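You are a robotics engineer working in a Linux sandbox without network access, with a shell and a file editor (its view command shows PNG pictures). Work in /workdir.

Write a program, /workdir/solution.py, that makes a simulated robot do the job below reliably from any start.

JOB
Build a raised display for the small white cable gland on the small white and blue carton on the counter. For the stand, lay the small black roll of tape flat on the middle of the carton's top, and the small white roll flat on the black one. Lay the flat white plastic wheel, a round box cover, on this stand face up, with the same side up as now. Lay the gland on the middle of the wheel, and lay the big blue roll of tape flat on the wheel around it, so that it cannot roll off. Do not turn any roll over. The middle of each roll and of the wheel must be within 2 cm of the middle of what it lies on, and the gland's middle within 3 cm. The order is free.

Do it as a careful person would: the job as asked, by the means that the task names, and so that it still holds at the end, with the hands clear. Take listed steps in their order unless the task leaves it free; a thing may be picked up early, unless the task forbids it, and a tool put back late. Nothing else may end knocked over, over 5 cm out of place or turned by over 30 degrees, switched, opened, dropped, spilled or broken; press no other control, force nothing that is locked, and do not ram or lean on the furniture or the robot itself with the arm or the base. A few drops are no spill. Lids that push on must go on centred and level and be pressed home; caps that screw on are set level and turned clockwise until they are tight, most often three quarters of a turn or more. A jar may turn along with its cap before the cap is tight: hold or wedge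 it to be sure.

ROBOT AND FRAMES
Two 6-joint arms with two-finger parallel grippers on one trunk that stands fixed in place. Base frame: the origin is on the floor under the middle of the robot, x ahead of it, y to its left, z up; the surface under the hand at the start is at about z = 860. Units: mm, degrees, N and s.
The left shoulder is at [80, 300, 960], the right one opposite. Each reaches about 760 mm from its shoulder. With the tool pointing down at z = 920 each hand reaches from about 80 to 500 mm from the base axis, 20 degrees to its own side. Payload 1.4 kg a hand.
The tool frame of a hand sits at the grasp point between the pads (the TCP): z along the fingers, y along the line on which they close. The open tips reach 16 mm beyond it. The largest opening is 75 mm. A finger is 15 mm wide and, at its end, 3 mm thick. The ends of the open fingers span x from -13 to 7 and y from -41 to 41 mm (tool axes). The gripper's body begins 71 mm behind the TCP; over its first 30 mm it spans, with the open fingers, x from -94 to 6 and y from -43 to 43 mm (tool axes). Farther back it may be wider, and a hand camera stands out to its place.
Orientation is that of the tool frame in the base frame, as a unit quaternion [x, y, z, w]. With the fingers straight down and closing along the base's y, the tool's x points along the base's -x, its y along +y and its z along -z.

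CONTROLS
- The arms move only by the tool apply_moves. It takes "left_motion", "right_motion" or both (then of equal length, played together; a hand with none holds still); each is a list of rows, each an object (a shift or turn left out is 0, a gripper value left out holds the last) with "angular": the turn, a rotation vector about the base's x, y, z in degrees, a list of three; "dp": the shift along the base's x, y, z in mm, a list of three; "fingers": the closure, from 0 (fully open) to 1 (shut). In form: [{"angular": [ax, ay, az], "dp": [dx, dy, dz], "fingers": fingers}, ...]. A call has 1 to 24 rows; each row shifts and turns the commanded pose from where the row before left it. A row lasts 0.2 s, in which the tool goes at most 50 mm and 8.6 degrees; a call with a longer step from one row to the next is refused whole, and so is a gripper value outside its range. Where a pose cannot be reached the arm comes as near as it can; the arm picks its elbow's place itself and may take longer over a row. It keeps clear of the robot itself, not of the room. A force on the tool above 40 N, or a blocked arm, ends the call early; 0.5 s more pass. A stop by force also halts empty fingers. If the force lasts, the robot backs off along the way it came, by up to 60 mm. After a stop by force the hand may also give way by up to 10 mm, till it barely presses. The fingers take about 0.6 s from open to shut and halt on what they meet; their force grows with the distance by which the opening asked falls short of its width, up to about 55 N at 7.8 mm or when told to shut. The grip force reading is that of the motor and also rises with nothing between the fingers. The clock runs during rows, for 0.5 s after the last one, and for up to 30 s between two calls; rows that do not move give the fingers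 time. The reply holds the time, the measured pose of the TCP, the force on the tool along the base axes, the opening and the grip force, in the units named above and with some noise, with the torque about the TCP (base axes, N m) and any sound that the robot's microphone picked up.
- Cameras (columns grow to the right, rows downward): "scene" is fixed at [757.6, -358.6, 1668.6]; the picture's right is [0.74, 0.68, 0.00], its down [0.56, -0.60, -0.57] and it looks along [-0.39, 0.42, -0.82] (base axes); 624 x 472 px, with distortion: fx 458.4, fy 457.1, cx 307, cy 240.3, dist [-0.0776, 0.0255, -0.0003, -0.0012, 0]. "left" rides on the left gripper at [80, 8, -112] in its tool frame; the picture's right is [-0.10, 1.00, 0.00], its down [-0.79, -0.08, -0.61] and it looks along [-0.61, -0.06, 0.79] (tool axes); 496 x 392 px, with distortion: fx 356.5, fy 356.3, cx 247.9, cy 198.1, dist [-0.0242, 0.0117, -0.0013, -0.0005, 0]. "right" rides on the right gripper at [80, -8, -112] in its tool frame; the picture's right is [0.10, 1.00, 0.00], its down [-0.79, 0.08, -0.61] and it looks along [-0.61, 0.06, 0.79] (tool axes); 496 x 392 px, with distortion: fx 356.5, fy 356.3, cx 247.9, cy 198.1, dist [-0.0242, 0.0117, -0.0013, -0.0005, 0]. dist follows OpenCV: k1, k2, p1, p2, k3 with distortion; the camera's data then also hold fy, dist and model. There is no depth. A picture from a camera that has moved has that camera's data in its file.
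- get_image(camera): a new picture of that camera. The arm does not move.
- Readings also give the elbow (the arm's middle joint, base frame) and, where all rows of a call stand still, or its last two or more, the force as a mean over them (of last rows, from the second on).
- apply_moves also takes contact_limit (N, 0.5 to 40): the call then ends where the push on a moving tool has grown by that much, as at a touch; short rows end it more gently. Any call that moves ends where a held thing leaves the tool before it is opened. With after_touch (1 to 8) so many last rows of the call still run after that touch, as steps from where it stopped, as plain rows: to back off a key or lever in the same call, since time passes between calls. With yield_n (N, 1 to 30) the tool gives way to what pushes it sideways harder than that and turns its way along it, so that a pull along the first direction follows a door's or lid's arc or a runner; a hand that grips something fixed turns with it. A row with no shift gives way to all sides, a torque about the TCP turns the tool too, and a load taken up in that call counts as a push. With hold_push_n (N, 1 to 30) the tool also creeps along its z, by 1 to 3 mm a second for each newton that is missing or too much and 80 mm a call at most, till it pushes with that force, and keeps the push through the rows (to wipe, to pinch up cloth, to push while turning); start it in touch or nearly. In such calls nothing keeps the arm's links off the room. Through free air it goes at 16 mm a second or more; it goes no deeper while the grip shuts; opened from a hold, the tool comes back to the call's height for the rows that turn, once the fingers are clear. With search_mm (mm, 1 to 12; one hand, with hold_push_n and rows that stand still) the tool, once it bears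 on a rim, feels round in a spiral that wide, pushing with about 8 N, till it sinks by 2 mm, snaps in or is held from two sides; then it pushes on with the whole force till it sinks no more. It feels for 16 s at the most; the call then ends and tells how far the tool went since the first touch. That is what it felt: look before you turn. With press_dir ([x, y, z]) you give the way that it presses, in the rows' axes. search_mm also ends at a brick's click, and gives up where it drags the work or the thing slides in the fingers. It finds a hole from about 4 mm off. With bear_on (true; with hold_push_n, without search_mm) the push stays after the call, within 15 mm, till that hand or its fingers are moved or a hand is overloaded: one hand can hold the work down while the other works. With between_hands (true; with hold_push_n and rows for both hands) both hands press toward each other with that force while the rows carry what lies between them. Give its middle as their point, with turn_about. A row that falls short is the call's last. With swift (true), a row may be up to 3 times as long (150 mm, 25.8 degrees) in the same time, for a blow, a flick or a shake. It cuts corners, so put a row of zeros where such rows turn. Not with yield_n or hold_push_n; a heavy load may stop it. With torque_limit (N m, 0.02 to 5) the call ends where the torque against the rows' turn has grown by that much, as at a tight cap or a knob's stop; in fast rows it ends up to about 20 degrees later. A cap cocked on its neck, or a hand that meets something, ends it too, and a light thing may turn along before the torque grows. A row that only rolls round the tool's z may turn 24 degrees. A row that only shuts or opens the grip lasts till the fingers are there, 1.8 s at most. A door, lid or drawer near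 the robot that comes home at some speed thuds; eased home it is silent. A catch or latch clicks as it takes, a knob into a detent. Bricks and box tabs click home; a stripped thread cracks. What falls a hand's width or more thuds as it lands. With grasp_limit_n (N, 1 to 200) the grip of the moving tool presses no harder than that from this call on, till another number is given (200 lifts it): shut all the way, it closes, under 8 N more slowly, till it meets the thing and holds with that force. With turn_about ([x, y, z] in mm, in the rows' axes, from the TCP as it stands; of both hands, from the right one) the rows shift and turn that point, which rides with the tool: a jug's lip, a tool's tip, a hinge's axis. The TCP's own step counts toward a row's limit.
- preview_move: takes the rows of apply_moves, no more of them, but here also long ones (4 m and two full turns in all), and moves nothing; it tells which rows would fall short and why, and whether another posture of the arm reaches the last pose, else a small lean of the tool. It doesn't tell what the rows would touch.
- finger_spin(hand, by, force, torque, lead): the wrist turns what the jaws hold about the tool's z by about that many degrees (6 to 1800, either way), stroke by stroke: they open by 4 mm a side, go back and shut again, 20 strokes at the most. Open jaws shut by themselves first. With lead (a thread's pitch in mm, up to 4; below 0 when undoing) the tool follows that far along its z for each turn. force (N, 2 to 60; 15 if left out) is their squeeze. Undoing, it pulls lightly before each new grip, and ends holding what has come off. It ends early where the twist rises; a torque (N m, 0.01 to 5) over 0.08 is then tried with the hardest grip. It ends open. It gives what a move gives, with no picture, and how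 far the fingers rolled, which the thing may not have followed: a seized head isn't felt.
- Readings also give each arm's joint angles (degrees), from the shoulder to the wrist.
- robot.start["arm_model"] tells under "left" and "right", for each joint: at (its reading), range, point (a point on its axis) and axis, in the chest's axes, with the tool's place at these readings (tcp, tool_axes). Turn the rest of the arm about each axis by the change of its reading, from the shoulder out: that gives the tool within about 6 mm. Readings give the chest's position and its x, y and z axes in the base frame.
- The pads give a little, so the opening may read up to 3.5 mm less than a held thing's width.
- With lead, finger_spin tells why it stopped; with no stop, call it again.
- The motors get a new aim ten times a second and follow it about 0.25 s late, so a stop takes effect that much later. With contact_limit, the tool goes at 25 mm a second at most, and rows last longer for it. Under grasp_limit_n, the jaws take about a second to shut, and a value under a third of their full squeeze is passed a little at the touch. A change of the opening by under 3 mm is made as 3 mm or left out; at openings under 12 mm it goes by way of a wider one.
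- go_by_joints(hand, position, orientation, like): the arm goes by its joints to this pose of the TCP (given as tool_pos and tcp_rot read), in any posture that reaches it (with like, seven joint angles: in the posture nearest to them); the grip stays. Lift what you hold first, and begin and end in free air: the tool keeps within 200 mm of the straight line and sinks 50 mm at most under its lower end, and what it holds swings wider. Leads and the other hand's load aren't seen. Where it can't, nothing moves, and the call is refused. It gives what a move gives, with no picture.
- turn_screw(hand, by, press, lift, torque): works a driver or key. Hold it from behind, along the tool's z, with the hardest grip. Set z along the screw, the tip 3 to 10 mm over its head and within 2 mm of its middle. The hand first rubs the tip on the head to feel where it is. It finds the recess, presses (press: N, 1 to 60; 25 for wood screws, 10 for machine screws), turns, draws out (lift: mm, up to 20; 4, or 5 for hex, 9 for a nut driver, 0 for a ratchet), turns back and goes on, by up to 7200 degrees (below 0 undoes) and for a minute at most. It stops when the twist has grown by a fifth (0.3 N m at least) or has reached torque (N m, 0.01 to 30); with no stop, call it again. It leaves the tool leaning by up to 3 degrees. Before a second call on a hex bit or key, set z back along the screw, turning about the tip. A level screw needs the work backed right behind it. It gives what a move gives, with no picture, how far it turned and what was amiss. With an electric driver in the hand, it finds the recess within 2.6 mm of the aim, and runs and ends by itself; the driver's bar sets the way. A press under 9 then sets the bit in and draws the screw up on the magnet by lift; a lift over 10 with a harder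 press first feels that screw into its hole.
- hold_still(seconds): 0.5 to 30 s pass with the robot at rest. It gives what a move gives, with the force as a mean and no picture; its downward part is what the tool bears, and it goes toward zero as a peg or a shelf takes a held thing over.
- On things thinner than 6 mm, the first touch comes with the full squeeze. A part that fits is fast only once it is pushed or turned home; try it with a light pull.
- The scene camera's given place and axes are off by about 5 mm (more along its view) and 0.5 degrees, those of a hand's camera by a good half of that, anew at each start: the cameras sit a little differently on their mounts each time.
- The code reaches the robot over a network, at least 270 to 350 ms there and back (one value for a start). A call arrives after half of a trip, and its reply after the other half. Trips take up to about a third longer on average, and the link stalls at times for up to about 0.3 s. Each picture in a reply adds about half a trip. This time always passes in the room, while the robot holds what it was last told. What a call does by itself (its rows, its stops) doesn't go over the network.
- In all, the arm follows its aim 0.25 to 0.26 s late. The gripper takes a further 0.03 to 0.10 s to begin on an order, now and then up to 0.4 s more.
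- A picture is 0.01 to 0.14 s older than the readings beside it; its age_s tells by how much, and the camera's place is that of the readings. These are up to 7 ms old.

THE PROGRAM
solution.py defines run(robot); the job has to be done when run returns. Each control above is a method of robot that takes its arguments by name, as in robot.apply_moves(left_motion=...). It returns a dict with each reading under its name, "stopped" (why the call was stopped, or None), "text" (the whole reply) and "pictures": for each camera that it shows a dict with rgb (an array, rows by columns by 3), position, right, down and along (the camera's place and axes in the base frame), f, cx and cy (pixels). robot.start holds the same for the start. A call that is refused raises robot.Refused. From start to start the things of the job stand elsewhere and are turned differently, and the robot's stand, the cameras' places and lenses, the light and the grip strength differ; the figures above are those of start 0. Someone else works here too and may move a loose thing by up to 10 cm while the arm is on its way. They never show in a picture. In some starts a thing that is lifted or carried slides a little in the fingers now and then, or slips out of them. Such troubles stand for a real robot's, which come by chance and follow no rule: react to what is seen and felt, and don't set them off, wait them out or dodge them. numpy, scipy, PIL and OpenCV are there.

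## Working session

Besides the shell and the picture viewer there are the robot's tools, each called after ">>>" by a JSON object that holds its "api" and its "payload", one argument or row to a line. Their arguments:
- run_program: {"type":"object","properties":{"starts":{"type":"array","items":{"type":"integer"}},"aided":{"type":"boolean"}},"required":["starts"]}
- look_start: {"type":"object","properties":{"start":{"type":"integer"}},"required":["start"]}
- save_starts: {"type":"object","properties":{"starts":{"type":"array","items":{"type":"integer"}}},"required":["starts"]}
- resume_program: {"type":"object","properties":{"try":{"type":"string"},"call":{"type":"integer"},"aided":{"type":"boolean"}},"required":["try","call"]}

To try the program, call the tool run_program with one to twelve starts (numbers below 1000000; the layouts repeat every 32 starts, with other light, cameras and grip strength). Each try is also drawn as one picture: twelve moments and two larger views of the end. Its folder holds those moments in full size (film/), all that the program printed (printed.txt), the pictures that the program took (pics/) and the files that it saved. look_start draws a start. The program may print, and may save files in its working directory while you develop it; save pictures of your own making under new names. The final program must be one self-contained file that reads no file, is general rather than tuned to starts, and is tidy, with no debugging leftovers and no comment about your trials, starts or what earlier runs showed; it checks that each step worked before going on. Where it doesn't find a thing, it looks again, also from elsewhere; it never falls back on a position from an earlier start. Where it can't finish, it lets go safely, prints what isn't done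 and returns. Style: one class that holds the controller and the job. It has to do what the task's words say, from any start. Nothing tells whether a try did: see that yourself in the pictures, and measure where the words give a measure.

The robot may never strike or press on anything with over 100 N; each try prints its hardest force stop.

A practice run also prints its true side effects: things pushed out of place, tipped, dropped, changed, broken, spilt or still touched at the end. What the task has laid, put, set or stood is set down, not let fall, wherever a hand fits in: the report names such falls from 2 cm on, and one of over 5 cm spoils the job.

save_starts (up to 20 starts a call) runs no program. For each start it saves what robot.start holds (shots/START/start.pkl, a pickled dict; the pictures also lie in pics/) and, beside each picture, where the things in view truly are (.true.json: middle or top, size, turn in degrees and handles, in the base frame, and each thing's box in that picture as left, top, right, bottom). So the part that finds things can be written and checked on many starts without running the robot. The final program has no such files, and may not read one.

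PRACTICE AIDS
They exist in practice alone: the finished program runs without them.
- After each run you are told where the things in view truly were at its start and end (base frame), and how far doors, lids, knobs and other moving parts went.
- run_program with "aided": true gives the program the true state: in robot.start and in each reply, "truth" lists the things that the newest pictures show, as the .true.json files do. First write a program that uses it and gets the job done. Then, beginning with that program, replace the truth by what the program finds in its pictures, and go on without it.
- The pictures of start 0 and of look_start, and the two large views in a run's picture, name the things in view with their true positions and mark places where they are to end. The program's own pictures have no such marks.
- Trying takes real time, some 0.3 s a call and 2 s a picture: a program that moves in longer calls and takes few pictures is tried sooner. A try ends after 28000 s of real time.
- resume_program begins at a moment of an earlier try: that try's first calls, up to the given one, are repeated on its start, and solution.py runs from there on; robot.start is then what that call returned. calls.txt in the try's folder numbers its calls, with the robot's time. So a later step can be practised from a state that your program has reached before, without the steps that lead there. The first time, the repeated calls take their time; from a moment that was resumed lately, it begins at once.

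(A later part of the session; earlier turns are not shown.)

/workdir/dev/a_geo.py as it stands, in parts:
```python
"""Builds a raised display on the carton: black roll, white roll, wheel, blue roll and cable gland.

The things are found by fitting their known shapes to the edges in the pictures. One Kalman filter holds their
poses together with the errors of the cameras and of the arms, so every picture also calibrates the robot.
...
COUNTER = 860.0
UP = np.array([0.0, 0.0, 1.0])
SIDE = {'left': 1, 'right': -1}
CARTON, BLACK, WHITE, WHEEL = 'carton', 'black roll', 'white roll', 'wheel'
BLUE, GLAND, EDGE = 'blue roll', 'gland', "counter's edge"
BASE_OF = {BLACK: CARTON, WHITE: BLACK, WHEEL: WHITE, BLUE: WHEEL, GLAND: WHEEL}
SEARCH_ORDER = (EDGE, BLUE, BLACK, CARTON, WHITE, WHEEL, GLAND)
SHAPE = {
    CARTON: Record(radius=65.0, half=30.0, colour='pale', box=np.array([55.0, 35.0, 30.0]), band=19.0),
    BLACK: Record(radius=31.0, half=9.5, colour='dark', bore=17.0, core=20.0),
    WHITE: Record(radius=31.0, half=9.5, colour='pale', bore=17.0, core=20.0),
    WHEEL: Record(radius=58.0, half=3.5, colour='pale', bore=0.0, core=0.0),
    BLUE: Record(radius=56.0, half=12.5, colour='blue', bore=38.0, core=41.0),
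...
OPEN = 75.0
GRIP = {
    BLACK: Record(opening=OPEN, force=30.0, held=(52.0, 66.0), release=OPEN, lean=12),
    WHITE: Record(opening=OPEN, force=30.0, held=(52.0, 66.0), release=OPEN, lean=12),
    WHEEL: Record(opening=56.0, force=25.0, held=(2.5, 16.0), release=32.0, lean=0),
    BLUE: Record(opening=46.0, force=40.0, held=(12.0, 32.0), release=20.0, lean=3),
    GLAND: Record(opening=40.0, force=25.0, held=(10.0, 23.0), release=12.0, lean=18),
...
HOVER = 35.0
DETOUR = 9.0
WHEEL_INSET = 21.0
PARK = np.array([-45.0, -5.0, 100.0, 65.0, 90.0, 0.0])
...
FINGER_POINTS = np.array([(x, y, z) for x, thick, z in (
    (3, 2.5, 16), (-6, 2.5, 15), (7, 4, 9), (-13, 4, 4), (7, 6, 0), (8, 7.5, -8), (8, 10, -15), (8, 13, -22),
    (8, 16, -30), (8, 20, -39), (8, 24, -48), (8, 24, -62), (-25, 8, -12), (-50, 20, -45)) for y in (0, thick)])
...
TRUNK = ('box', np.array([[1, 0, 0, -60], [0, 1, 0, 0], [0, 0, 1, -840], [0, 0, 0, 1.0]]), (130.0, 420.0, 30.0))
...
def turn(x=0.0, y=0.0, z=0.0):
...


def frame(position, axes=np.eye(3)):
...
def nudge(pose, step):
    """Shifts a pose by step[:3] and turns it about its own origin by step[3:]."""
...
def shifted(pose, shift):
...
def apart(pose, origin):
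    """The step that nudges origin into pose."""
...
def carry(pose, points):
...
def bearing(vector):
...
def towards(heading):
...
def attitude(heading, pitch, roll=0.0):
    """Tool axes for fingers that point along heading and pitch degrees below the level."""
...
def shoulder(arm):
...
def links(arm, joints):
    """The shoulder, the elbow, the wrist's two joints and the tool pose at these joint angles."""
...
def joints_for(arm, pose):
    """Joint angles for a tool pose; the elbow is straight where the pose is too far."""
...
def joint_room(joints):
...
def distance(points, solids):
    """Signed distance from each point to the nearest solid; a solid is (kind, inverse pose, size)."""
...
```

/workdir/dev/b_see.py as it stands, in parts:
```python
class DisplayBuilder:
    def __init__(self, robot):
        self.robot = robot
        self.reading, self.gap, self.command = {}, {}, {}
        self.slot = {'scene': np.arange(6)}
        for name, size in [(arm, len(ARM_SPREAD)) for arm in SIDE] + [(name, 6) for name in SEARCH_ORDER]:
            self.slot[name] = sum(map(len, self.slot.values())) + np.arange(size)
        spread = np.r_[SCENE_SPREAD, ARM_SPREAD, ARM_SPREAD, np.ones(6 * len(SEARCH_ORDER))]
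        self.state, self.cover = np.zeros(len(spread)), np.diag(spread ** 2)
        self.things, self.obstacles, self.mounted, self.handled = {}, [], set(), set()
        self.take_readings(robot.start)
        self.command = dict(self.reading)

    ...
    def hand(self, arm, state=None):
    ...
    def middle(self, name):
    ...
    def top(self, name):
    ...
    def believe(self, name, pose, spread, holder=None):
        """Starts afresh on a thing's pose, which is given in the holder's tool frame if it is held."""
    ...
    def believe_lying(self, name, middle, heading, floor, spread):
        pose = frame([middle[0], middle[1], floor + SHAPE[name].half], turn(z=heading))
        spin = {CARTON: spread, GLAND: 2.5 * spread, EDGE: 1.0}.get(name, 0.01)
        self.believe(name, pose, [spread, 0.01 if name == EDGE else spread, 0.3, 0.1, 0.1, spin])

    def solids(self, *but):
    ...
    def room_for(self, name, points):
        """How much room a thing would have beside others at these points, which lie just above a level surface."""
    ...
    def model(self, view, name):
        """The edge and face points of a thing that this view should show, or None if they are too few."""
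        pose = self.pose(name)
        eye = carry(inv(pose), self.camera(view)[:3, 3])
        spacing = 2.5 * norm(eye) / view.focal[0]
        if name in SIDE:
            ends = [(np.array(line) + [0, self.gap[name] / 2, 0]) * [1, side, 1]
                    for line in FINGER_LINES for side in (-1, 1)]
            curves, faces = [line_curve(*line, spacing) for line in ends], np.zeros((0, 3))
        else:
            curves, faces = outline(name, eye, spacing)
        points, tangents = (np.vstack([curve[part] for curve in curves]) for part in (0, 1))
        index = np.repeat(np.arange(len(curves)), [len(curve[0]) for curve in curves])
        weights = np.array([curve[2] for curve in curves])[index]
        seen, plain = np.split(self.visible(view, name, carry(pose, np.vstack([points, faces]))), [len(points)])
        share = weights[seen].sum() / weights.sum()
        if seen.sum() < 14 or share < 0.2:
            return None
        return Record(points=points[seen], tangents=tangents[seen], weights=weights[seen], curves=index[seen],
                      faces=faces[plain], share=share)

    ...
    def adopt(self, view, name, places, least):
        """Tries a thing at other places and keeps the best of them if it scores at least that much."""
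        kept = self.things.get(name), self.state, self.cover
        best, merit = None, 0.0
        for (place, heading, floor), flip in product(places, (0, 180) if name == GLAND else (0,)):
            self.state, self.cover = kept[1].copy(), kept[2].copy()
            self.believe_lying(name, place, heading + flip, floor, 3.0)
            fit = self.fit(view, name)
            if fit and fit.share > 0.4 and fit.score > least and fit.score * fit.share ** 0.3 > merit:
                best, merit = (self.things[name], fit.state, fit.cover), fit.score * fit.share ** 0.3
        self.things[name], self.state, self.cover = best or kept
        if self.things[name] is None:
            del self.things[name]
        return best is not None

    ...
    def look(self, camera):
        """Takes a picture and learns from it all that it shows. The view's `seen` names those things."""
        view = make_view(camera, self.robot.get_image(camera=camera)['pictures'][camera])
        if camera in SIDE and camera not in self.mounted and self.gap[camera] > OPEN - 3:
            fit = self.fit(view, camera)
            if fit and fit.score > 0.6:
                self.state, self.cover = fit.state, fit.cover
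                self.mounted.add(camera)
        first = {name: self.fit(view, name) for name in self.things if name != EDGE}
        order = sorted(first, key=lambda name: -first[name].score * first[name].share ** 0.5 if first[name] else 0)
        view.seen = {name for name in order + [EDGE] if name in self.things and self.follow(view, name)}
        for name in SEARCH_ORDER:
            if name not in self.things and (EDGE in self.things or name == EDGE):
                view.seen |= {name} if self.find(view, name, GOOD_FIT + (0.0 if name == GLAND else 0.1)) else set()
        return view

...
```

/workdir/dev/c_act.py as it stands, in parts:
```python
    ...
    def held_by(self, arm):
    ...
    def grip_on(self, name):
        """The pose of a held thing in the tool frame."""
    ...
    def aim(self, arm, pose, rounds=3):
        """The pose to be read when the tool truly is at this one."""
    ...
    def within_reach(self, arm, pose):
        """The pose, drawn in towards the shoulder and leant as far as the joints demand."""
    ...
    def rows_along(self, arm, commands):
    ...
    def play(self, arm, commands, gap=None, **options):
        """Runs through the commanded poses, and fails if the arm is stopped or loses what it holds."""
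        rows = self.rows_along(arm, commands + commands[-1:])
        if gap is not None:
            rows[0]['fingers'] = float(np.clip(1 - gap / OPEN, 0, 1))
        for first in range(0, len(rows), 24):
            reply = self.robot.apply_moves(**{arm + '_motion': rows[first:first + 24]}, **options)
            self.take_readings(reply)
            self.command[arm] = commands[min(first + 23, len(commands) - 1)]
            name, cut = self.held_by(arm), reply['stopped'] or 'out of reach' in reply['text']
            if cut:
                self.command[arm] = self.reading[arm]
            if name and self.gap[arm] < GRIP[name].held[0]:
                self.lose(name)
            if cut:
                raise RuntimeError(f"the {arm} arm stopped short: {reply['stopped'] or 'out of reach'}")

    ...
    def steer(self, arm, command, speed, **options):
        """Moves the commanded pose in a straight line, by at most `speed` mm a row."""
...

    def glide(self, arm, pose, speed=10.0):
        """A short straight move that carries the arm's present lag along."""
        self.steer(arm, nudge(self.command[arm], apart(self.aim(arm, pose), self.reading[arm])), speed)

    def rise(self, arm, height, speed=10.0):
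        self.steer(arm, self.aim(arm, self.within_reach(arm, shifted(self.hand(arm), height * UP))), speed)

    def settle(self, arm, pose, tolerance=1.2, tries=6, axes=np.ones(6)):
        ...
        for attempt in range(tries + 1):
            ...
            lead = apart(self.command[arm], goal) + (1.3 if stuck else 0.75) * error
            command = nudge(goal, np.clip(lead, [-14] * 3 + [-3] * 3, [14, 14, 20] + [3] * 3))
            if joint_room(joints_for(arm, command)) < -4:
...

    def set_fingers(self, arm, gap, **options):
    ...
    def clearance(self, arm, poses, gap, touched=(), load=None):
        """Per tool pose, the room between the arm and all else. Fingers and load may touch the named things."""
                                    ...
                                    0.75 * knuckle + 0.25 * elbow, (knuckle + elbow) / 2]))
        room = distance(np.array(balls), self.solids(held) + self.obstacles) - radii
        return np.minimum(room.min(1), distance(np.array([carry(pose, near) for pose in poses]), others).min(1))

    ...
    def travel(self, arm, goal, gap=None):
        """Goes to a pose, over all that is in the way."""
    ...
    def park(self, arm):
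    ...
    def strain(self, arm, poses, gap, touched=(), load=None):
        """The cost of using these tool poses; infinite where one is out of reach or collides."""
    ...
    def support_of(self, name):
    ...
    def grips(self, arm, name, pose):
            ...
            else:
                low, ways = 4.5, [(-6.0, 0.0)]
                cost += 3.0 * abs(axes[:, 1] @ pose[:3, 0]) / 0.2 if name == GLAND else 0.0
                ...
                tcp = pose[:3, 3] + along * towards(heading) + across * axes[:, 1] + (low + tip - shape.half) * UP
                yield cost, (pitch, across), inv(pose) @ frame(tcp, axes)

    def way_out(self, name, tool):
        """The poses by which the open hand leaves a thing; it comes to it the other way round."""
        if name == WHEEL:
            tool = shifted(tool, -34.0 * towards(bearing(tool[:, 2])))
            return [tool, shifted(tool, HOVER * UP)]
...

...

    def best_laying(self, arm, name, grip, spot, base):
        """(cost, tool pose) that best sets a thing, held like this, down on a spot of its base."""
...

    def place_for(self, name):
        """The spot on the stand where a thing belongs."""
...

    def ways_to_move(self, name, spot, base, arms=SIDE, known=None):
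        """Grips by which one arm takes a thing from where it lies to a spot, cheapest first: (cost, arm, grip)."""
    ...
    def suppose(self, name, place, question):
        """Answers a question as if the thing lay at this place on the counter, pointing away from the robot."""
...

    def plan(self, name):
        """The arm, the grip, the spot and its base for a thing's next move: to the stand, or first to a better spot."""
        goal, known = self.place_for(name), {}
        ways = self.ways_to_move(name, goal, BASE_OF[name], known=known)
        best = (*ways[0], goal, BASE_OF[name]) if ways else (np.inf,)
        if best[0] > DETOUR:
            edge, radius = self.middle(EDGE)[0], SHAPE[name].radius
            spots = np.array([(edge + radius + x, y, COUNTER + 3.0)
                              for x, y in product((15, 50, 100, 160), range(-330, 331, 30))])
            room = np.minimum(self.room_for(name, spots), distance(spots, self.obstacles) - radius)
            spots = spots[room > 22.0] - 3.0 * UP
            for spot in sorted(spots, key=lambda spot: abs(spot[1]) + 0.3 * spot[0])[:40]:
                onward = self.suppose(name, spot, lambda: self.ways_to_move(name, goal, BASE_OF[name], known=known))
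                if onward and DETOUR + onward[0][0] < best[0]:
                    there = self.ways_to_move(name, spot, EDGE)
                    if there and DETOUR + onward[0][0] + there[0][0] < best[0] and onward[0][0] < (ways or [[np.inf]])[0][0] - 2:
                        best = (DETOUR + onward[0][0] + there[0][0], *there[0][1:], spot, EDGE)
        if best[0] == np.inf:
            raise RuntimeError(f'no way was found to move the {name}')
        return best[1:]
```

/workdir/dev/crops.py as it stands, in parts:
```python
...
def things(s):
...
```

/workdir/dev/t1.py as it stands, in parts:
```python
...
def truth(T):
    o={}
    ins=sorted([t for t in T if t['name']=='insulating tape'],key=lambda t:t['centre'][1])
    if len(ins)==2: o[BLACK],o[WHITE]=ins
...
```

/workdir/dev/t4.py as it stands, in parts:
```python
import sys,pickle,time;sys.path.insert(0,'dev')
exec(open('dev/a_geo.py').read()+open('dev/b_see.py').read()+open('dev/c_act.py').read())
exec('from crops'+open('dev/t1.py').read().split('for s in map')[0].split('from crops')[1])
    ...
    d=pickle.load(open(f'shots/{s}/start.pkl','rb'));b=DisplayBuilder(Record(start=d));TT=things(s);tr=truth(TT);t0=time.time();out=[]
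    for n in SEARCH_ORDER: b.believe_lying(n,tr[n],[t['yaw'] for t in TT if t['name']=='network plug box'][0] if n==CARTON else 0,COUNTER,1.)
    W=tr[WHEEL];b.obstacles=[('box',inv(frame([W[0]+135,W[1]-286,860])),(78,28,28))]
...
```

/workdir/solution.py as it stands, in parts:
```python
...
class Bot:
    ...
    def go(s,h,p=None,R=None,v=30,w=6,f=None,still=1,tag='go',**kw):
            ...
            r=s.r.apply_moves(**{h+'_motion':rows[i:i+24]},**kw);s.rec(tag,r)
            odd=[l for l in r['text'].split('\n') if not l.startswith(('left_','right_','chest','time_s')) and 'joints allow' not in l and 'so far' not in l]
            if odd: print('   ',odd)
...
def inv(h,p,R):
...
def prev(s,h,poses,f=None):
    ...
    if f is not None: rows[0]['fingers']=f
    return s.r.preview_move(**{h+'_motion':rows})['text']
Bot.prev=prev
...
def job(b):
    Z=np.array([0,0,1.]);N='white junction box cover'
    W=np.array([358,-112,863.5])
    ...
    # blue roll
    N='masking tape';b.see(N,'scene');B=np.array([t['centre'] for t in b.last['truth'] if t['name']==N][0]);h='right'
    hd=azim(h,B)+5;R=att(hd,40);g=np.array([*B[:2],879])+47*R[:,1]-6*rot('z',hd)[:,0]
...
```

```bash
cd /workdir; python - <<'E'
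s=open('dev/c_act.py').read()
def rep(a,b):
    global s
    assert s.count(a)==1,(s.count(a),a)
    s=s.replace(a,b)
rep(s[s.index("    def glide("):s.index("    def rise(")],'''    def glide(self, arm, pose, speed=10.0):
        """A short straight move that carries the arm's present lag along."""
        lead = np.clip(apart(self.command[arm], self.reading[arm]), *LEAD_LIMITS)
        self.steer(arm, nudge(self.aim(arm, pose), lead), speed)

''')
rep("np.clip(lead, [-14] * 3 + [-3] * 3, [14, 14, 20] + [3] * 3)","np.clip(lead, *LEAD_LIMITS)")
rep("self.solids(held) + self.obstacles) - radii","self.solids(held) + self.obstacles + [TRUNK]) - radii")
rep("""        pose = self.pose(name)
        self.believe_lying(name, pose[:3, 3], bearing(pose[:, 0]), COUNTER, 3.0)
        del self.things[name]
""","""        del self.things[name]
""")
rep("low, ways = 4.5, [(-6.0, 0.0)]","low, ways = 4.5, [(-6.0, 0.0), (8.0, 0.0)][:2 if name == GLAND else 1]")
rep("yield cost, (pitch, across),","yield cost + 0.5 * (name == GLAND and along > 0), (pitch, along, across),")
rep("-34.0 * towards","-36.0 * towards")
rep(s[s.index("    def best_laying("):s.index("    def place_for(")],'''    def laying_pose(self, arm, name, grip, spot, style):
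        """The tool pose at which a thing, held like this, comes down on a spot."""
        (veer, lean, lift, short), shape = style, SHAPE[name]
        ahead, level = bearing(spot - shoulder(arm)), inv(grip)
        height = shape.half + lift + 0.8 * shape.radius * abs(np.sin(np.radians(lean)))
        axes = turn(z=ahead + veer) @ turn(y=-lean) @ turn(z=-bearing(level[:, 2]))
        return frame(spot + height * UP - short * towards(ahead), axes) @ level

    def best_laying(self, arm, name, grip, spot, base):
        """The cost and the style (veer, lean, height of release, way short of the spot) of the best way to lay it."""
        best, most = (np.inf, None), GRIP[name].lean
        gap = min(OPEN, np.mean(GRIP[name].held) + GRIP[name].release)
        styles = product((0, 8, -8, 18, -18, 30, -30, 45, -45), range(-min(most, 6), most + 1, 3),
                         (0.0, 4.0, 8.0) if name == GLAND else (0.0,), (0.0,) if name == GLAND else (0.0, 5.0))
        for cost, style in sorted((np.abs(style) @ [0.03, 0.45, 0.5, 0.5], style) for style in styles):
            if cost >= best[0]:
                break
            tool = self.laying_pose(arm, name, grip, spot, style)
            poses = [tool, shifted(tool, 0.7 * HOVER * UP)] + self.way_out(name, tool)[:name == WHEEL]
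            cost += self.strain(arm, poses, gap, [base], (name, grip))
            best = (cost, style) if cost < best[0] else best
        return best

''')
rep(s[s.index("    def plan("):],'''    def plan(self, name):
        """The arm and the grip for a thing's next move, and a spot on the counter if it has to go there first."""
        goal, known = self.place_for(name), {}
        ways = self.ways_to_move(name, goal, BASE_OF[name], known=known)
        best = (*ways[0], None) if ways else (np.inf,)
        if best[0] > DETOUR + 5 and not (ways and name in self.handled):
            edge, radius, direct = self.middle(EDGE)[0], SHAPE[name].radius, best[0]
            spots = np.array([(edge + radius + x, y, COUNTER + 3.0)
                              for x, y in product((20, 55, 100, 160), range(-330, 331, 30))])
            room = np.minimum(self.room_for(name, spots), distance(spots, self.obstacles) - radius)
            for spot in sorted(spots[room > 22.0] - 3.0 * UP, key=lambda spot: abs(spot[1]) + 0.3 * spot[0])[:40]:
                onward = self.suppose(name, spot, lambda: self.ways_to_move(name, goal, BASE_OF[name], known=known))
                there = self.ways_to_move(name, spot, EDGE) if onward and DETOUR + onward[0][0] < best[0] else []
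                if there and DETOUR + onward[0][0] + there[0][0] < best[0]:
                    best = (DETOUR + onward[0][0] + there[0][0], *there[0][1:], spot)
                if best[0] < min(direct, DETOUR + 14):
                    break
        if best[0] == np.inf:
            raise RuntimeError(f'no way was found to move the {name}')
        return best[1:]

    def plan_pinch(self):
        """(cost, arm, grip) of the best pinch on the wheel's overhanging rim that keeps clear of the robot itself."""
        for cost, arm, tool in self.ways_to_move(WHEEL, self.place_for(WHEEL), BASE_OF[WHEEL])[:25]:
            pinch = self.pose(WHEEL) @ tool
            before, above = self.way_out(WHEEL, pinch)
            high = joints_for(arm, self.aim(arm, shifted(above, 70.0 * UP)))
            path = [links(arm, joints)[-1] for joints in np.linspace(joints_for(arm, self.command[arm]), high, 9)[1:]]
            path += [self.aim(arm, shifted(pose, [-4.0, 0.0, -7.0])) for pose in (above, before, pinch)]
            if 'fall short' not in self.robot.preview_move(**{arm + '_motion': self.rows_along(arm, path)})['text']:
                return cost, arm, tool
        return np.inf, None, None

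    def inset(self):
        """How far the wheel's middle lies inside the counter's edge."""
        return carry(inv(self.pose(EDGE)), self.middle(WHEEL))[0]

    def hook_pose(self, wheel, heading, pitch):
        """The tool pose with both fingertips just above the counter and against the far rim of a wheel at this place."""
        axes = attitude(heading, pitch)
        reach = np.sqrt(SHAPE[WHEEL].radius ** 2 - GRIP[WHEEL].opening ** 2 / 4) + 3.0
        height = COUNTER + 1.0 - (FINGER_POINTS @ axes[2]).min()
        return frame(np.r_[(wheel + reach * towards(heading))[:2], height], axes)

    def plan_pull(self):
        """The arm, heading and pitch with which to draw the wheel to the counter's edge."""
        wheel, best = self.middle(WHEEL), (np.inf,)
        for heading in (0, 12, -12, 24, -24, 36, -36, 50, -50, 62, -62):
            end = wheel - (self.inset() - WHEEL_INSET) / np.cos(np.radians(heading)) * towards(heading)
            path = np.linspace(wheel, end, 8)
            room = np.minimum(self.room_for(WHEEL, path), distance(path, self.obstacles) - SHAPE[WHEEL].radius)
            if 0.1 * abs(heading) > best[0] - 5 or room[1:].min() < min(room[0], 5.0):
                continue
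            pulls = []
            for arm, pitch in product(SIDE, (80, 72, 64, 56, 48, 42)):
                poses = [self.hook_pose(place, heading, pitch) for place in (wheel + 11.0 * towards(heading), *path[3::2])]
                poses += [shifted(pose, HOVER * UP) for pose in (poses[0], poses[-1])]
                cost = self.strain(arm, poses, GRIP[WHEEL].opening, [WHEEL, EDGE]) + 0.1 * (80 - pitch + abs(heading))
                pulls.append((cost + 0.02 * abs(bearing(wheel - shoulder(arm)) - heading), arm, heading, pitch))
            if min(pulls)[0] < best[0]:
                best = min(best, (min(pulls)[0] + self.suppose(WHEEL, end, self.plan_pinch)[0], *min(pulls)[1:]))
        if best[0] == np.inf:
            raise RuntimeError("no way was found to draw the wheel to the counter's edge")
        return best[1:]
''')
open('dev/c_act.py','w').write(s)
s=open('dev/a_geo.py').read()
rep("DETOUR = 9.0","DETOUR = 9.0\nLEAD_LIMITS = (-12, -12, -10, -3, -3, -3), (12, 12, 20, 3, 3, 3)")
open('dev/a_geo.py','w').write(s)
s=open('dev/b_see.py').read()
rep("""        pose = frame([middle[0], middle[1], floor + SHAPE[name].half], turn(z=heading))
        spin = {CARTON: spread, GLAND: 2.5 * spread, EDGE: 1.0}.get(name, 0.01)
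""","""        spin = {CARTON: spread, GLAND: 2.5 * spread, EDGE: 1.0}.get(name, 0.0)
        pose = frame([middle[0], middle[1], floor + SHAPE[name].half], turn(z=heading if spin else 0.0))
""")
open('dev/b_see.py','w').write(s)
E
cat > dev/d_job.py <<'E'

    # ---------------------------------------------------------------- looking around

    def peer(self, arm, point, headings=None):
        """Looks at a point of the counter with a hand's camera, from well above everything."""
        ahead = bearing(point - shoulder(arm))
        for (away, pitch), heading in product(((170, 65), (200, 55), (260, 48), (330, 42), (220, 75)),
                                              headings or (ahead, ahead + 25, ahead - 25)):
            axes = attitude(heading, pitch)
            pose = frame(np.r_[point[:2], COUNTER] - away * axes[:, 2], axes)
            if joint_room(joints_for(arm, self.aim(arm, pose))) > 3 and self.clearance(arm, [pose], OPEN)[0] > 45:
                self.travel(arm, pose, OPEN)
                self.look(arm)
                return

    def missing(self):
        return [name for name in SEARCH_ORDER if name not in self.things or not self.things[name].sure]

    def calibrate(self):
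        """Shows each hand's camera the things and the counter's edge, which teaches the filter that arm's errors."""
        for arm in SIDE:
            plain = [self.middle(name) for name in (BLACK, WHITE, BLUE) if name in self.things]
            for point in sorted(plain, key=lambda point: norm(point - shoulder(arm)))[:2]:
                self.peer(arm, point)
            if CARTON in self.things:
                self.peer(arm, self.middle(CARTON))
            if EDGE in self.things:
                y = self.middle(WHEEL)[1] if WHEEL in self.things else 0.0
                self.peer(arm, np.array([self.middle(EDGE)[0] + 55.0, y, COUNTER]), [-90 * SIDE[arm], -80 * SIDE[arm]])
            self.park(arm)

    def survey(self):
        """Looks from above with the arms out of the way, then with the hands' cameras for whatever isn't seen."""
        for arm in SIDE:
            self.park(arm)
        view = self.look('scene')
        if EDGE in self.things:
            self.map_obstacles(view)
        if not self.calibrated:
            self.calibrated = True
            self.calibrate()
        edge = self.middle(EDGE)[0] if EDGE in self.things else 400.0
        points = [self.middle(name) for name in self.missing() if name in self.things]
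        points += [np.array([edge + x, y, COUNTER]) for y in (160, 330, 0, -160, -330) for x in (220, 70, 340)]
        for point in points:
            if not self.missing():
                break
            arm, other = ('left', 'right') if point[1] >= 0 else ('right', 'left')
            self.park(other)
            self.peer(arm, point)
        for arm in SIDE:
            self.park(arm)
        for name in self.missing():
            self.things.pop(name, None)

    def confirm(self, arm, name, planned):
        """Looks at the thing under the hand; gives the motion that takes its planned pose to where it is seen."""
        if name not in self.look(arm).seen and name not in self.look('scene').seen:
            self.things[name].sure = False
            raise RuntimeError(f"the {name} wasn't seen under the hand")
        now = self.pose(name)
        spin = (bearing(now[:, 0]) - bearing(planned[:, 0]) + 90.0) % 180.0 - 90.0
        if norm(now[:3, 3] - planned[:3, 3]) > 14.0 or abs(spin) > 15.0:
            raise RuntimeError(f"the {name} wasn't where it had been seen")
        return frame(now[:3, 3], turn(z=spin)) @ frame(-planned[:3, 3])

    # ---------------------------------------------------------------- handling

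    def go_exactly(self, arm, pose, speed=8.0, **options):
        self.glide(arm, pose, speed)
        return self.settle(arm, pose, **options)

    def hover(self, arm, pose, height, gap=None):
        above = self.within_reach(arm, shifted(pose, height * UP))
        self.travel(arm, above, gap)
        self.settle(arm, above, tolerance=2.5, tries=3)

    def leave(self, arm, name):
        """Takes the open hand away from a thing."""
        if name == WHEEL:
            tool = self.hand(arm)
            self.glide(arm, shifted(tool, -48.0 * towards(bearing(tool[:, 2]))), 6.0)
        self.rise(arm, 30.0, 6.0)
        self.rise(arm, 30.0)

    def squeezed(self, arm, name):
        """The pose in the tool frame that a thing takes as the pads close on it."""
        grip, pad = inv(self.hand(arm)) @ self.pose(name), np.array([0.0, 0.0, 8.0])
        axis = grip[:3, 0 if name == GLAND else 2]
        wanted = axis * ([0, 1, 0] if name == WHEEL else [1, 0, 1])
        grip = frame(pad, turn(*np.degrees(np.cross(axis, wanted / norm(wanted))))) @ frame(-pad) @ grip
        grip[1, 3] = np.sign(grip[1, 3]) * (SHAPE[name].radius - self.gap[arm] / 2 - 1.0) if name == BLUE else 0.0
        return grip

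    def pick(self, arm, name, grip):
        """Takes a thing, checks that it is held and lifts it. Gives the tool pose at which it was taken."""
        planned, how = self.pose(name), GRIP[name]
        start = self.way_out(name, planned @ grip)[0] if name == WHEEL else planned @ grip
        self.hover(arm, start, HOVER + (10.0 if name == WHEEL else 0.0), how.opening)
        tool = self.confirm(arm, name, planned) @ planned @ grip
        if name == WHEEL:
            self.go_exactly(arm, self.way_out(name, tool)[0], tolerance=2.0)
            tool = self.confirm(arm, name, planned) @ planned @ grip
        else:
            self.go_exactly(arm, shifted(tool, (2 * SHAPE[name].half - 2.0) * UP))
        self.handled.add(name)
        try:
            if self.go_exactly(arm, tool, 6.0) > 7.0:
                raise RuntimeError(f"the fingers didn't get round the {name}")
            self.set_fingers(arm, 0.0, grasp_limit_n=how.force)
            if not how.held[0] < self.gap[arm] < how.held[1]:
                raise RuntimeError(f"the fingers didn't close on the {name}")
        except RuntimeError:
            self.set_fingers(arm, how.opening)
            self.believe_lying(name, self.middle(name), bearing(self.pose(name)[:, 0]), planned[2, 3] - SHAPE[name].half, 6.0)
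            self.leave(arm, name)
            raise
        self.believe(name, self.squeezed(arm, name), [2.0, 1.0, 2.0, 2.0, 2.0, 2.0], arm)
        self.rise(arm, 45.0, 7.0)
        return tool

    def check_load(self, arm, name, cameras):
        """Measures how the thing sits in the fingers, since it may have slid; names all that was seen meanwhile."""
        slot, seen = self.slot[name], set()
        for slide in (2.0, 6.0):
            self.cover[slot, slot] += np.square(slide * np.array([1.0, 0.2, 1.0, 0.7, 1.5, 0.7]))
            for camera in cameras:
                seen |= self.look(camera).seen
            if name in seen:
                break
        return seen

    def release(self, arm, name, floor):
        pose = self.pose(name)
        self.believe_lying(name, pose[:3, 3], bearing(pose[:, 0]), floor, 3.0)
        self.set_fingers(arm, min(OPEN, self.gap[arm] + GRIP[name].release))
        self.leave(arm, name)
        self.look(arm)

    def lay(self, arm, name, spot=None):
        """Sets the held thing down in its place on the stand, or on a given spot of the counter."""
        base = BASE_OF[name] if spot is None else EDGE
        high, low = (42.0, 29.0) if name == GLAND and spot is None else (30.0, 11.0)

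        def target():
            return self.place_for(name) if spot is None else spot

        def tool_pose():
            return self.laying_pose(arm, name, self.grip_on(name), target(), style)

        ready = False
        for attempt in range(4):
            style = self.best_laying(arm, name, self.grip_on(name), target(), base)[1]
            if style is None:
                raise RuntimeError(f"the {name} can't be set down the way it is held")
            if ready and norm(apart(shifted(tool_pose(), high * UP), self.hand(arm))[:2]) < 25.0:
                break
            self.hover(arm, tool_pose(), high + 15.0 * (attempt > 0 and not ready))
            seen = self.check_load(arm, name, (arm, 'scene'))
            ready = spot is not None or (self.things[base].sure and bool(seen & {base, BASE_OF.get(base), CARTON}))
        else:
            raise RuntimeError(f"the {base} wasn't seen under the {name}")
        self.go_exactly(arm, self.within_reach(arm, shifted(tool_pose(), low * UP)))
        self.check_load(arm, name, (arm,))
        if not self.things[base].sure or norm(apart(tool_pose(), self.hand(arm))[:2]) > 20.0:
            raise RuntimeError(f"the {base} wasn't where it had been seen")
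        tool = tool_pose()
        for height in (low, low / 2) if name == GLAND else (low / 2,):
            self.go_exactly(arm, self.within_reach(arm, shifted(tool, height * UP)), 5.0, tolerance=1.5, tries=4)
        self.go_exactly(arm, shifted(tool, -0.5 * UP), 3.0, tolerance=1.5, tries=2, axes=np.eye(6)[2])
        self.release(arm, name, target()[2])

    def pull_wheel(self):
        """Draws the wheel to the counter's edge, till its rim stands out far enough to be pinched."""
        arm, heading, pitch = self.plan_pull()
        planned, back = self.pose(WHEEL), towards(heading)
        self.hover(arm, self.hook_pose(planned[:3, 3] + 11.0 * back, heading, pitch), HOVER, GRIP[WHEEL].opening)
        self.confirm(arm, WHEEL, planned)
        tool = self.hook_pose(self.middle(WHEEL) + 11.0 * back, heading, pitch)
        try:
            self.go_exactly(arm, shifted(tool, 9.0 * UP), tolerance=2.0, tries=3)
            self.go_exactly(arm, tool, 4.0, axes=np.eye(6)[2])
            hooked = self.middle(WHEEL)
            for _ in range(10):
                left = (self.inset() - WHEEL_INSET) / back[0]
                if left < 2.5:
                    break
                start, tool = self.hand(arm), self.hook_pose(hooked - back * (left - 12 if left > 22 else left), heading, pitch)
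                step = apart(tool, start)
                count = int(norm(step[:2]) / 14.0) + 1
                for part in np.arange(1, count + 1) / count:
                    self.glide(arm, frame(np.r_[start[:2, 3] + part * step[:2], tool[2, 3]], tool[:3, :3]), 5.0)
                now = self.hand(arm)[:3, 3] - self.hook_pose(np.zeros(3), heading, pitch)[:3, 3]
                self.believe_lying(WHEEL, self.middle(WHEEL) + back * min((now - hooked) @ back, 0.0), 0.0, COUNTER, 4.0)
                if WHEEL not in self.look(arm).seen and WHEEL not in self.look('scene').seen:
                    raise RuntimeError("the wheel wasn't seen at the fingers")
                hooked = self.middle(WHEEL)
                hooked = hooked + back * np.clip((now - hooked) @ back, -5.0, 5.0)
                if (now - hooked) @ back < -8.0:
                    raise RuntimeError("the wheel didn't follow the fingers")
        finally:
            self.steer(arm, self.aim(arm, shifted(self.hand(arm), 10.0 * back + 4.0 * UP)), 5.0)
            self.rise(arm, 50.0)
            self.believe_lying(WHEEL, self.middle(WHEEL), 0.0, COUNTER, 2.5)
        self.look(arm)

    def advance(self, name):
        """Makes the next move towards having the thing in its place."""
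        if name != WHEEL:
            arm, grip, spot = self.plan(name)
        elif self.support_of(WHEEL) == EDGE and self.inset() > WHEEL_INSET + 6.0:
            return self.pull_wheel()
        else:
            (_, arm, grip), spot = self.plan_pinch(), None
            if arm is None:
                raise RuntimeError('no way was found to pinch the wheel')
        floor = self.top(self.support_of(name))
        taken = self.pick(arm, name, grip)
        try:
            self.lay(arm, name, spot)
        except RuntimeError:
            if self.held_by(arm):
                self.hover(arm, taken, HOVER)
                self.go_exactly(arm, taken, 5.0, tolerance=2.0, tries=3)
                self.release(arm, name, floor)
            raise

    # ---------------------------------------------------------------- the job

    def offset(self, name):
        """How far a thing's middle is from that of its base; infinite if it doesn't lie on it."""
        base = BASE_OF[name]
        if name not in self.things or base not in self.things or self.things[name].holder:
            return np.inf
        if abs(self.middle(name)[2] - SHAPE[name].half - self.top(base)) > 3.0:
            return np.inf
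        return norm((self.middle(name) - self.middle(base))[:2])

    def undone(self):
        """The things that aren't in place, lowest first. The top one is held to a closer measure."""
        placed = [name for name in BASE_OF if self.offset(name) < np.inf]
        limits = {name: 30.0 if name == GLAND else 15.0 if placed[-1:] == [name] else 20.0 for name in BASE_OF}
        return [name for name in BASE_OF if self.offset(name) > limits[name]]

    def clear_hands(self):
        for arm in SIDE:
            if self.hand(arm)[2, 3] < COUNTER + 130.0 and not self.held_by(arm):
                self.rise(arm, COUNTER + 140.0 - self.hand(arm)[2, 3], 15.0)

    def build(self):
        setbacks = 0
        for _ in range(30):
            try:
                self.clear_hands()
                self.survey()
                todo = self.undone()
                if not todo or setbacks >= 8:
                    break
                lost = [name for name in self.missing() if name in (EDGE, todo[0], BASE_OF[todo[0]])]
                if lost:
                    setbacks += 3
                    raise RuntimeError(f"the {lost[0]} wasn't found")
                if any(BASE_OF[name] == todo[0] and self.offset(name) < np.inf for name in BASE_OF):
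                    break
                self.advance(todo[0])
            except (RuntimeError, self.robot.Refused) as trouble:
                setbacks += 1
                print(f'Setback: {trouble}.')
        for name in self.undone():
            print(f'Not done: the {name} is not in its place on the {BASE_OF[name]}.')
        if not self.undone():
            print('Done. Off the middle: ' + ', '.join(f'{name} {self.offset(name):.0f} mm' for name in BASE_OF) + '.')


def run(robot):
    DisplayBuilder(robot).build()
E
sed -i 's/^        self.take_readings(robot.start)/        self.calibrated = False\n        self.take_readings(robot.start)/' dev/b_see.py
cat > dev/z_dbg.py <<'E'


import pickle, time, copy, traceback
np.set_printoptions(precision=1, suppress=True, linewidth=220)
SHORT = {CARTON: 'ca', BLACK: 'bk', WHITE: 'wt', WHEEL: 'wh', BLUE: 'bu', GLAND: 'gl', EDGE: 'ed', 'left': 'fi', 'right': 'fi'}
class Tap:
    def __init__(s, r): s.r = r; s.start = r.start; s.Refused = r.Refused; s.last = None; s.t = 0; s.calls = 0; s.truth = r.start.get('truth')
    def __getattr__(s, k):
        def f(**kw):
            o = getattr(s.r, k)(**kw); s.calls += 1; s.t = o.get('time_s', s.t)
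            if k == 'get_image': s.last = o['pictures'][kw['camera']]; s.truth = o.get('truth')
            if k == 'preview_move' and 'fall short' in o['text']: print('    preview:', o['text'][:160].replace('\n', ' '))
            if k == 'apply_moves':
                odd = [l for l in o['text'].split('\n') if not l.startswith(('left_', 'right_', 'chest', 'time_s')) and 'joints allow' not in l and 'so far' not in l]
                if odd: print('    !!', s.calls, odd)
            return o
        return f
class Debug(DisplayBuilder):
    log = []; fits = {}
    def true_of(s, n):
        T = s.robot.truth
        if not T or n == EDGE: return None
        key = {CARTON: 'network plug box', BLUE: 'masking tape', WHEEL: 'white junction box cover', GLAND: 'cable gland'}.get(n, 'insulating tape')
        c = [np.array(t['centre'], float) for t in T if t['name'] == key]
        if not c: return None
        c = min(c, key=lambda c: norm(c - s.middle(n)))
        nut = [np.array(t['centre'], float) for t in T if t['name'] == 'gland nut']
        if n == GLAND and nut: c = c + (nut[0] - c) * 7.5 / 30
        return c
    def fit(s, view, name):
        f = super().fit(view, name); s.fits[name] = f and (f.score, f.share); return f
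    def follow(s, view, name):
        s.before = name; f0 = DisplayBuilder.fit(s, view, name) if False else None
        r = super().follow(view, name); s.done[name] = s.fits.get(name); return r
    def look(s, camera):
        s.done = {}; pre = copy.deepcopy({k: v for k, v in s.__dict__.items() if k not in ('robot', 'done')}); t0 = time.process_time()
        v = super().look(camera)
        s.log.append((camera, s.robot.last, pre, s.robot.truth)); out = []
        for n in SEARCH_ORDER:
            f = s.done.get(n) or (s.fits.get(n) if n in v.seen else None)
            if f or n in v.seen:
                t = s.true_of(n) if n in s.things else None
                out.append(SHORT[n] + ('+' if n in v.seen else '-') + (f'{f[0]:.2f}/{f[1]:.1f}'.replace('0.', '.') if f else '') + ('' if t is None or n not in v.seen else '(%.0f,%.0f,%.0f)' % tuple(s.middle(n) - t)))
        print(f'  #{len(s.log)-1} c{s.robot.calls} {camera[0]}', *out, f'{time.process_time()-t0:.1f}s'); return v
    def settle(s, arm, pose, **k):
        c = s.robot.calls; e0 = apart(s.hand(arm), pose)[:3]; r = super().settle(arm, pose, **k)
        print(f'     settle z{pose[2,3]:.0f} {e0} n{s.robot.calls-c} {apart(s.hand(arm), pose)} lead{apart(s.command[arm], s.reading[arm])[:3]}'); return r
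    def pick(s, arm, name, grip):
        T = s.pose(name) @ grip; print(f'PICK c{s.robot.calls} t{s.robot.t:.0f} {name} {arm} at {s.middle(name)} h{bearing(T[:,2]):.0f} p{-np.degrees(np.arcsin(T[2,2])):.0f}')
        r = super().pick(arm, name, grip); print('     gap', s.gap[arm], 'grip', s.grip_on(name)[:3, 3]); return r
    def check_load(s, arm, name, cameras):
        r = super().check_load(arm, name, cameras); print('     load', s.gap[arm], s.state[s.slot[name]], 'sd', np.sqrt(np.diag(s.cover)[s.slot[name]])); return r
    def release(s, arm, name, floor):
        T = s.hand(arm); print(f'RELEASE c{s.robot.calls} {name} at {s.middle(name)} h{bearing(T[:,2]):.0f} p{-np.degrees(np.arcsin(T[2,2])):.0f}'); super().release(arm, name, floor)
    def plan_pull(s):
        r = super().plan_pull(); print(f'PULL c{s.robot.calls}', r, 'inset %.0f' % s.inset(), 'edge', s.middle(EDGE), bearing(s.pose(EDGE)[:, 0])); return r
    def plan_pinch(s):
        r = super().plan_pinch(); print('   pinch', r[:2], 'inset %.0f' % s.inset()); return r
    def map_obstacles(s, v):
        super().map_obstacles(v); print('   obst', [(inv(o[1])[:2, 3].astype(int).tolist(), np.array(o[2]).astype(int).tolist()) for o in s.obstacles])
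def run(robot):
    b = Debug(Tap(robot))
    try: b.build()
    except Exception: traceback.print_exc(); print(traceback.format_exc()[-600:])
    finally:
        plain = lambda pre: {**pre, 'things': {n: vars(t) for n, t in pre['things'].items()}}
        pickle.dump([(c, p, plain(pre), t) for c, p, pre, t in b.log], open('log.pkl', 'wb'))
        print('end t%.0f calls %d cpu %.0f' % (b.robot.t, b.robot.calls, time.process_time()))
E
cat > dev/mk.sh <<'E'
#!/bin/sh
cd /workdir; cat dev/a_geo.py dev/b_see.py dev/c_act.py dev/d_job.py > dev/core.py
if [ "$1" = clean ]; then cp dev/core.py solution.py; else cat dev/core.py dev/z_dbg.py > solution.py; fi
python -c "import ast;ast.parse(open('/workdir/solution.py').read())" && wc -l solution.py
E
chmod +x dev/mk.sh; dev/mk.sh
```

```text
1356 solution.py
```

>>> {"api": "run_program", "payload": {
  "starts": [2],
  "aided": true
}}

```text
start 2: the program ran to its end; ended at 2413 s after 1819 calls; force stops 0; side effects: none; picture: runs/010_start2/film.png
truly, at the start (base frame, mm): insulating tape middle [474.0, 46.0, 869.0], turned -146.0 degrees; network plug box middle [581.0, 24.0, 890.0], turned -85.0 degrees; insulating tape middle [455.0, 187.0, 869.0], turned 12.0 degrees; white junction box cover middle [420.0, -120.0, 863.0], turned -90.0 degrees; cable gland middle [568.0, 200.0, 870.0], turned -91.0 degrees; masking tape middle [581.0, -168.0, 872.0], turned -153.0 degrees; gland nut middle [538.0, 201.0, 868.0], turned -91.0 degrees; remote control middle [555.0, -406.0, 871.0], turned -92.0 degrees; remote all views button middle [580.0, -407.0, 882.0], slid to -0.0 (shut 0.0, open 2.0); remote power button middle [610.0, -397.0, 882.0], slid to -0.0 (shut 0.0, open 2.0);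 remote view button middle [610.0, -419.0, 882.0], slid to -0.0 (shut 0.0, open 2.0); left cupboard left door middle [372.0, 343.0, 448.0], turned to 0.0 degrees (shut 0.0, open 95.0)
truly, at the end (base frame, mm): insulating tape middle [581.0, 25.0, 929.0], turned -143.0 degrees; network plug box middle [581.0, 24.0, 890.0], turned -85.0 degrees; insulating tape middle [580.0, 24.0, 948.0], turned 0.0 degrees; white junction box cover middle [374.0, -116.0, 863.0], turned -92.0 degrees; cable gland middle [568.0, 200.0, 870.0], turned -91.0 degrees; masking tape middle [617.0, -130.0, 872.0], turned -154.0 degrees; remote control middle [555.0, -406.0, 871.0], turned -92.0 degrees; remote all views button middle [580.0, -407.0, 882.0], slid to -0.0 (shut 0.0, open 2.0); remote power button middle [610.0, -397.0, 882.0], slid to -0.0 (shut 0.0, open 2.0); gland nut middle [538.0, 201.0, 868.0], turned -91.0 degrees; remote view button middle [610.0, -419.0, 882.0], slid to -0.0 (shut 0.0, open 2.0)
truly, parts that move: remote all views button slides from 0 (shut) to 2 (open) mm: -0 at the start, -0 to -0 on the way, -0 at the end; remote power button slides from 0 (shut) to 2 (open) mm: -0 at the start, -0 to -0 on the way, -0 at the end; remote view button slides from 0 (shut) to 2 (open) mm: -0 at the start, -0 to -0 on the way, -0 at the end; left cupboard left door turns from 0 (shut) to 95 (open) degrees: 0 at the start, 0 to 0 on the way, 0 at the end; remote forward button slides from 0 (shut) to 1 (open) mm: -0 at the start, -0 to -0 on the way, -0 at the end; remote play button slides from 0 (shut) to 1 (open) mm: -0 at the start, -0 to -0 on the way, -0 at the end; remote rewind button slides from 0 (shut) to 1 (open) mm: -0 at the start, -0 to -0 on the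 way, -0 at the end; remote minus button slides from 0 (shut) to 1 (open) mm: -0 at the start, -0 to -0 on the way, -0 at the end
d fall short: row 10 (row 10: the arm would meet the robot's body; short by 7.0 mm and 0.0 degrees; another posture of the arm reaches the last po
   pinch (np.float64(7.310507105358849), 'right') inset 21
    preview: right hand would fall short: row 10 (row 10: the arm would meet the robot's body; short by 11.0 mm and 0.0 degrees; another posture of the arm reaches the last 
    preview: right hand would fall short: row 10 (row 10: the arm would meet the robot's body; short by 9.0 mm and 0.0 degrees; another posture of the arm reaches the last p
    preview: right hand would fall short: row 10 (row 10: the arm would meet the robot's body; short by 9.0 mm and 0.0 degrees; another posture of the arm reaches the last p
    preview: right hand would fall short: row 10 (row 10: the arm would meet the robot's body; short by 6.0 mm and 0.0 degrees; another posture of the arm reaches the last p
    preview: right hand would fall short: row 10 (row 10: the arm would meet the robot's body; short by 7.0 mm and 0.0 degrees; another posture of the arm reaches the last p
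    preview: left hand would fall short: row 10 (row 10: the arm would meet the robot's body; short by 7.0 mm and 0.0 degrees; another posture of the arm reaches the last po
   pinch (np.float64(7.342882684122719), 'right') inset 21
PULL c1772 ('right', 0, 80) inset 34 edge [334.9   0.  860. ] 0.09686732737420314
     settle z912 [-7.9 -7.3 -3. ] n1 [ 1.4 -2.3 -0.4  0.1 -0.7 -0. ] lead[4.5 7.8 3.2]
  #373 c1775 r bu+.72/.5(-3,-3,-0) wh+.92/.4(-5,-2,0) 0.2s
     settle z886 [1.9 0.7 3.9] n3 [ 0.8 -0.5 -2.9  0.1 -0.2  0. ] lead[2.5 7.9 7.8]
     settle z877 [0.2 0.5 5.8] n6 [ 0.4  0.5  4.6  0.2 -0.9 -0.1] lead[  2.1   7.5 -15. ]
  #374 c1789 r bu+.63/.3(-3,-3,-0) wh+.95/.5(-6,-3,1) 0.3s
  #375 c1792 r wh+.95/.5(-6,-3,1) 0.2s
  #376 c1795 r bu+.61/.2(-3,-3,-0) wh+.94/.5(-6,-3,1) 0.2s
  #377 c1798 r bu+.59/.2(-3,-3,-0) wh+.95/.5(-6,-3,1) 0.2s
  #378 c1801 r bu+.64/.2(-3,-3,-0) wh+.94/.5(-6,-3,1) 0.2s
  #379 c1804 r bu+.63/.2(-3,-3,-0) wh+.94/.5(-6,-3,1) 0.2s
  #380 c1807 r wh+.95/.5(-6,-3,1) 0.2s
  #381 c1810 r bu+.60/.2(-3,-3,-0) wh+.94/.5(-6,-3,1) 0.3s
  #382 c1813 r wh+.94/.5(-6,-3,1) 0.2s
  #383 c1816 r bu+.58/.2(-3,-3,-0) wh+.94/.5(-6,-3,1) 0.2s
  #384 c1819 r bu+.82/.7(-3,-3,-0) wh+.91/.5(-4,-3,0) 0.3s
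Not done: the wheel is not in its place on the white roll.
Not done: the blue roll is not in its place on the wheel.
Not done: the gland is not in its place on the wheel.
end t2412 calls 1819 cpu 141
```

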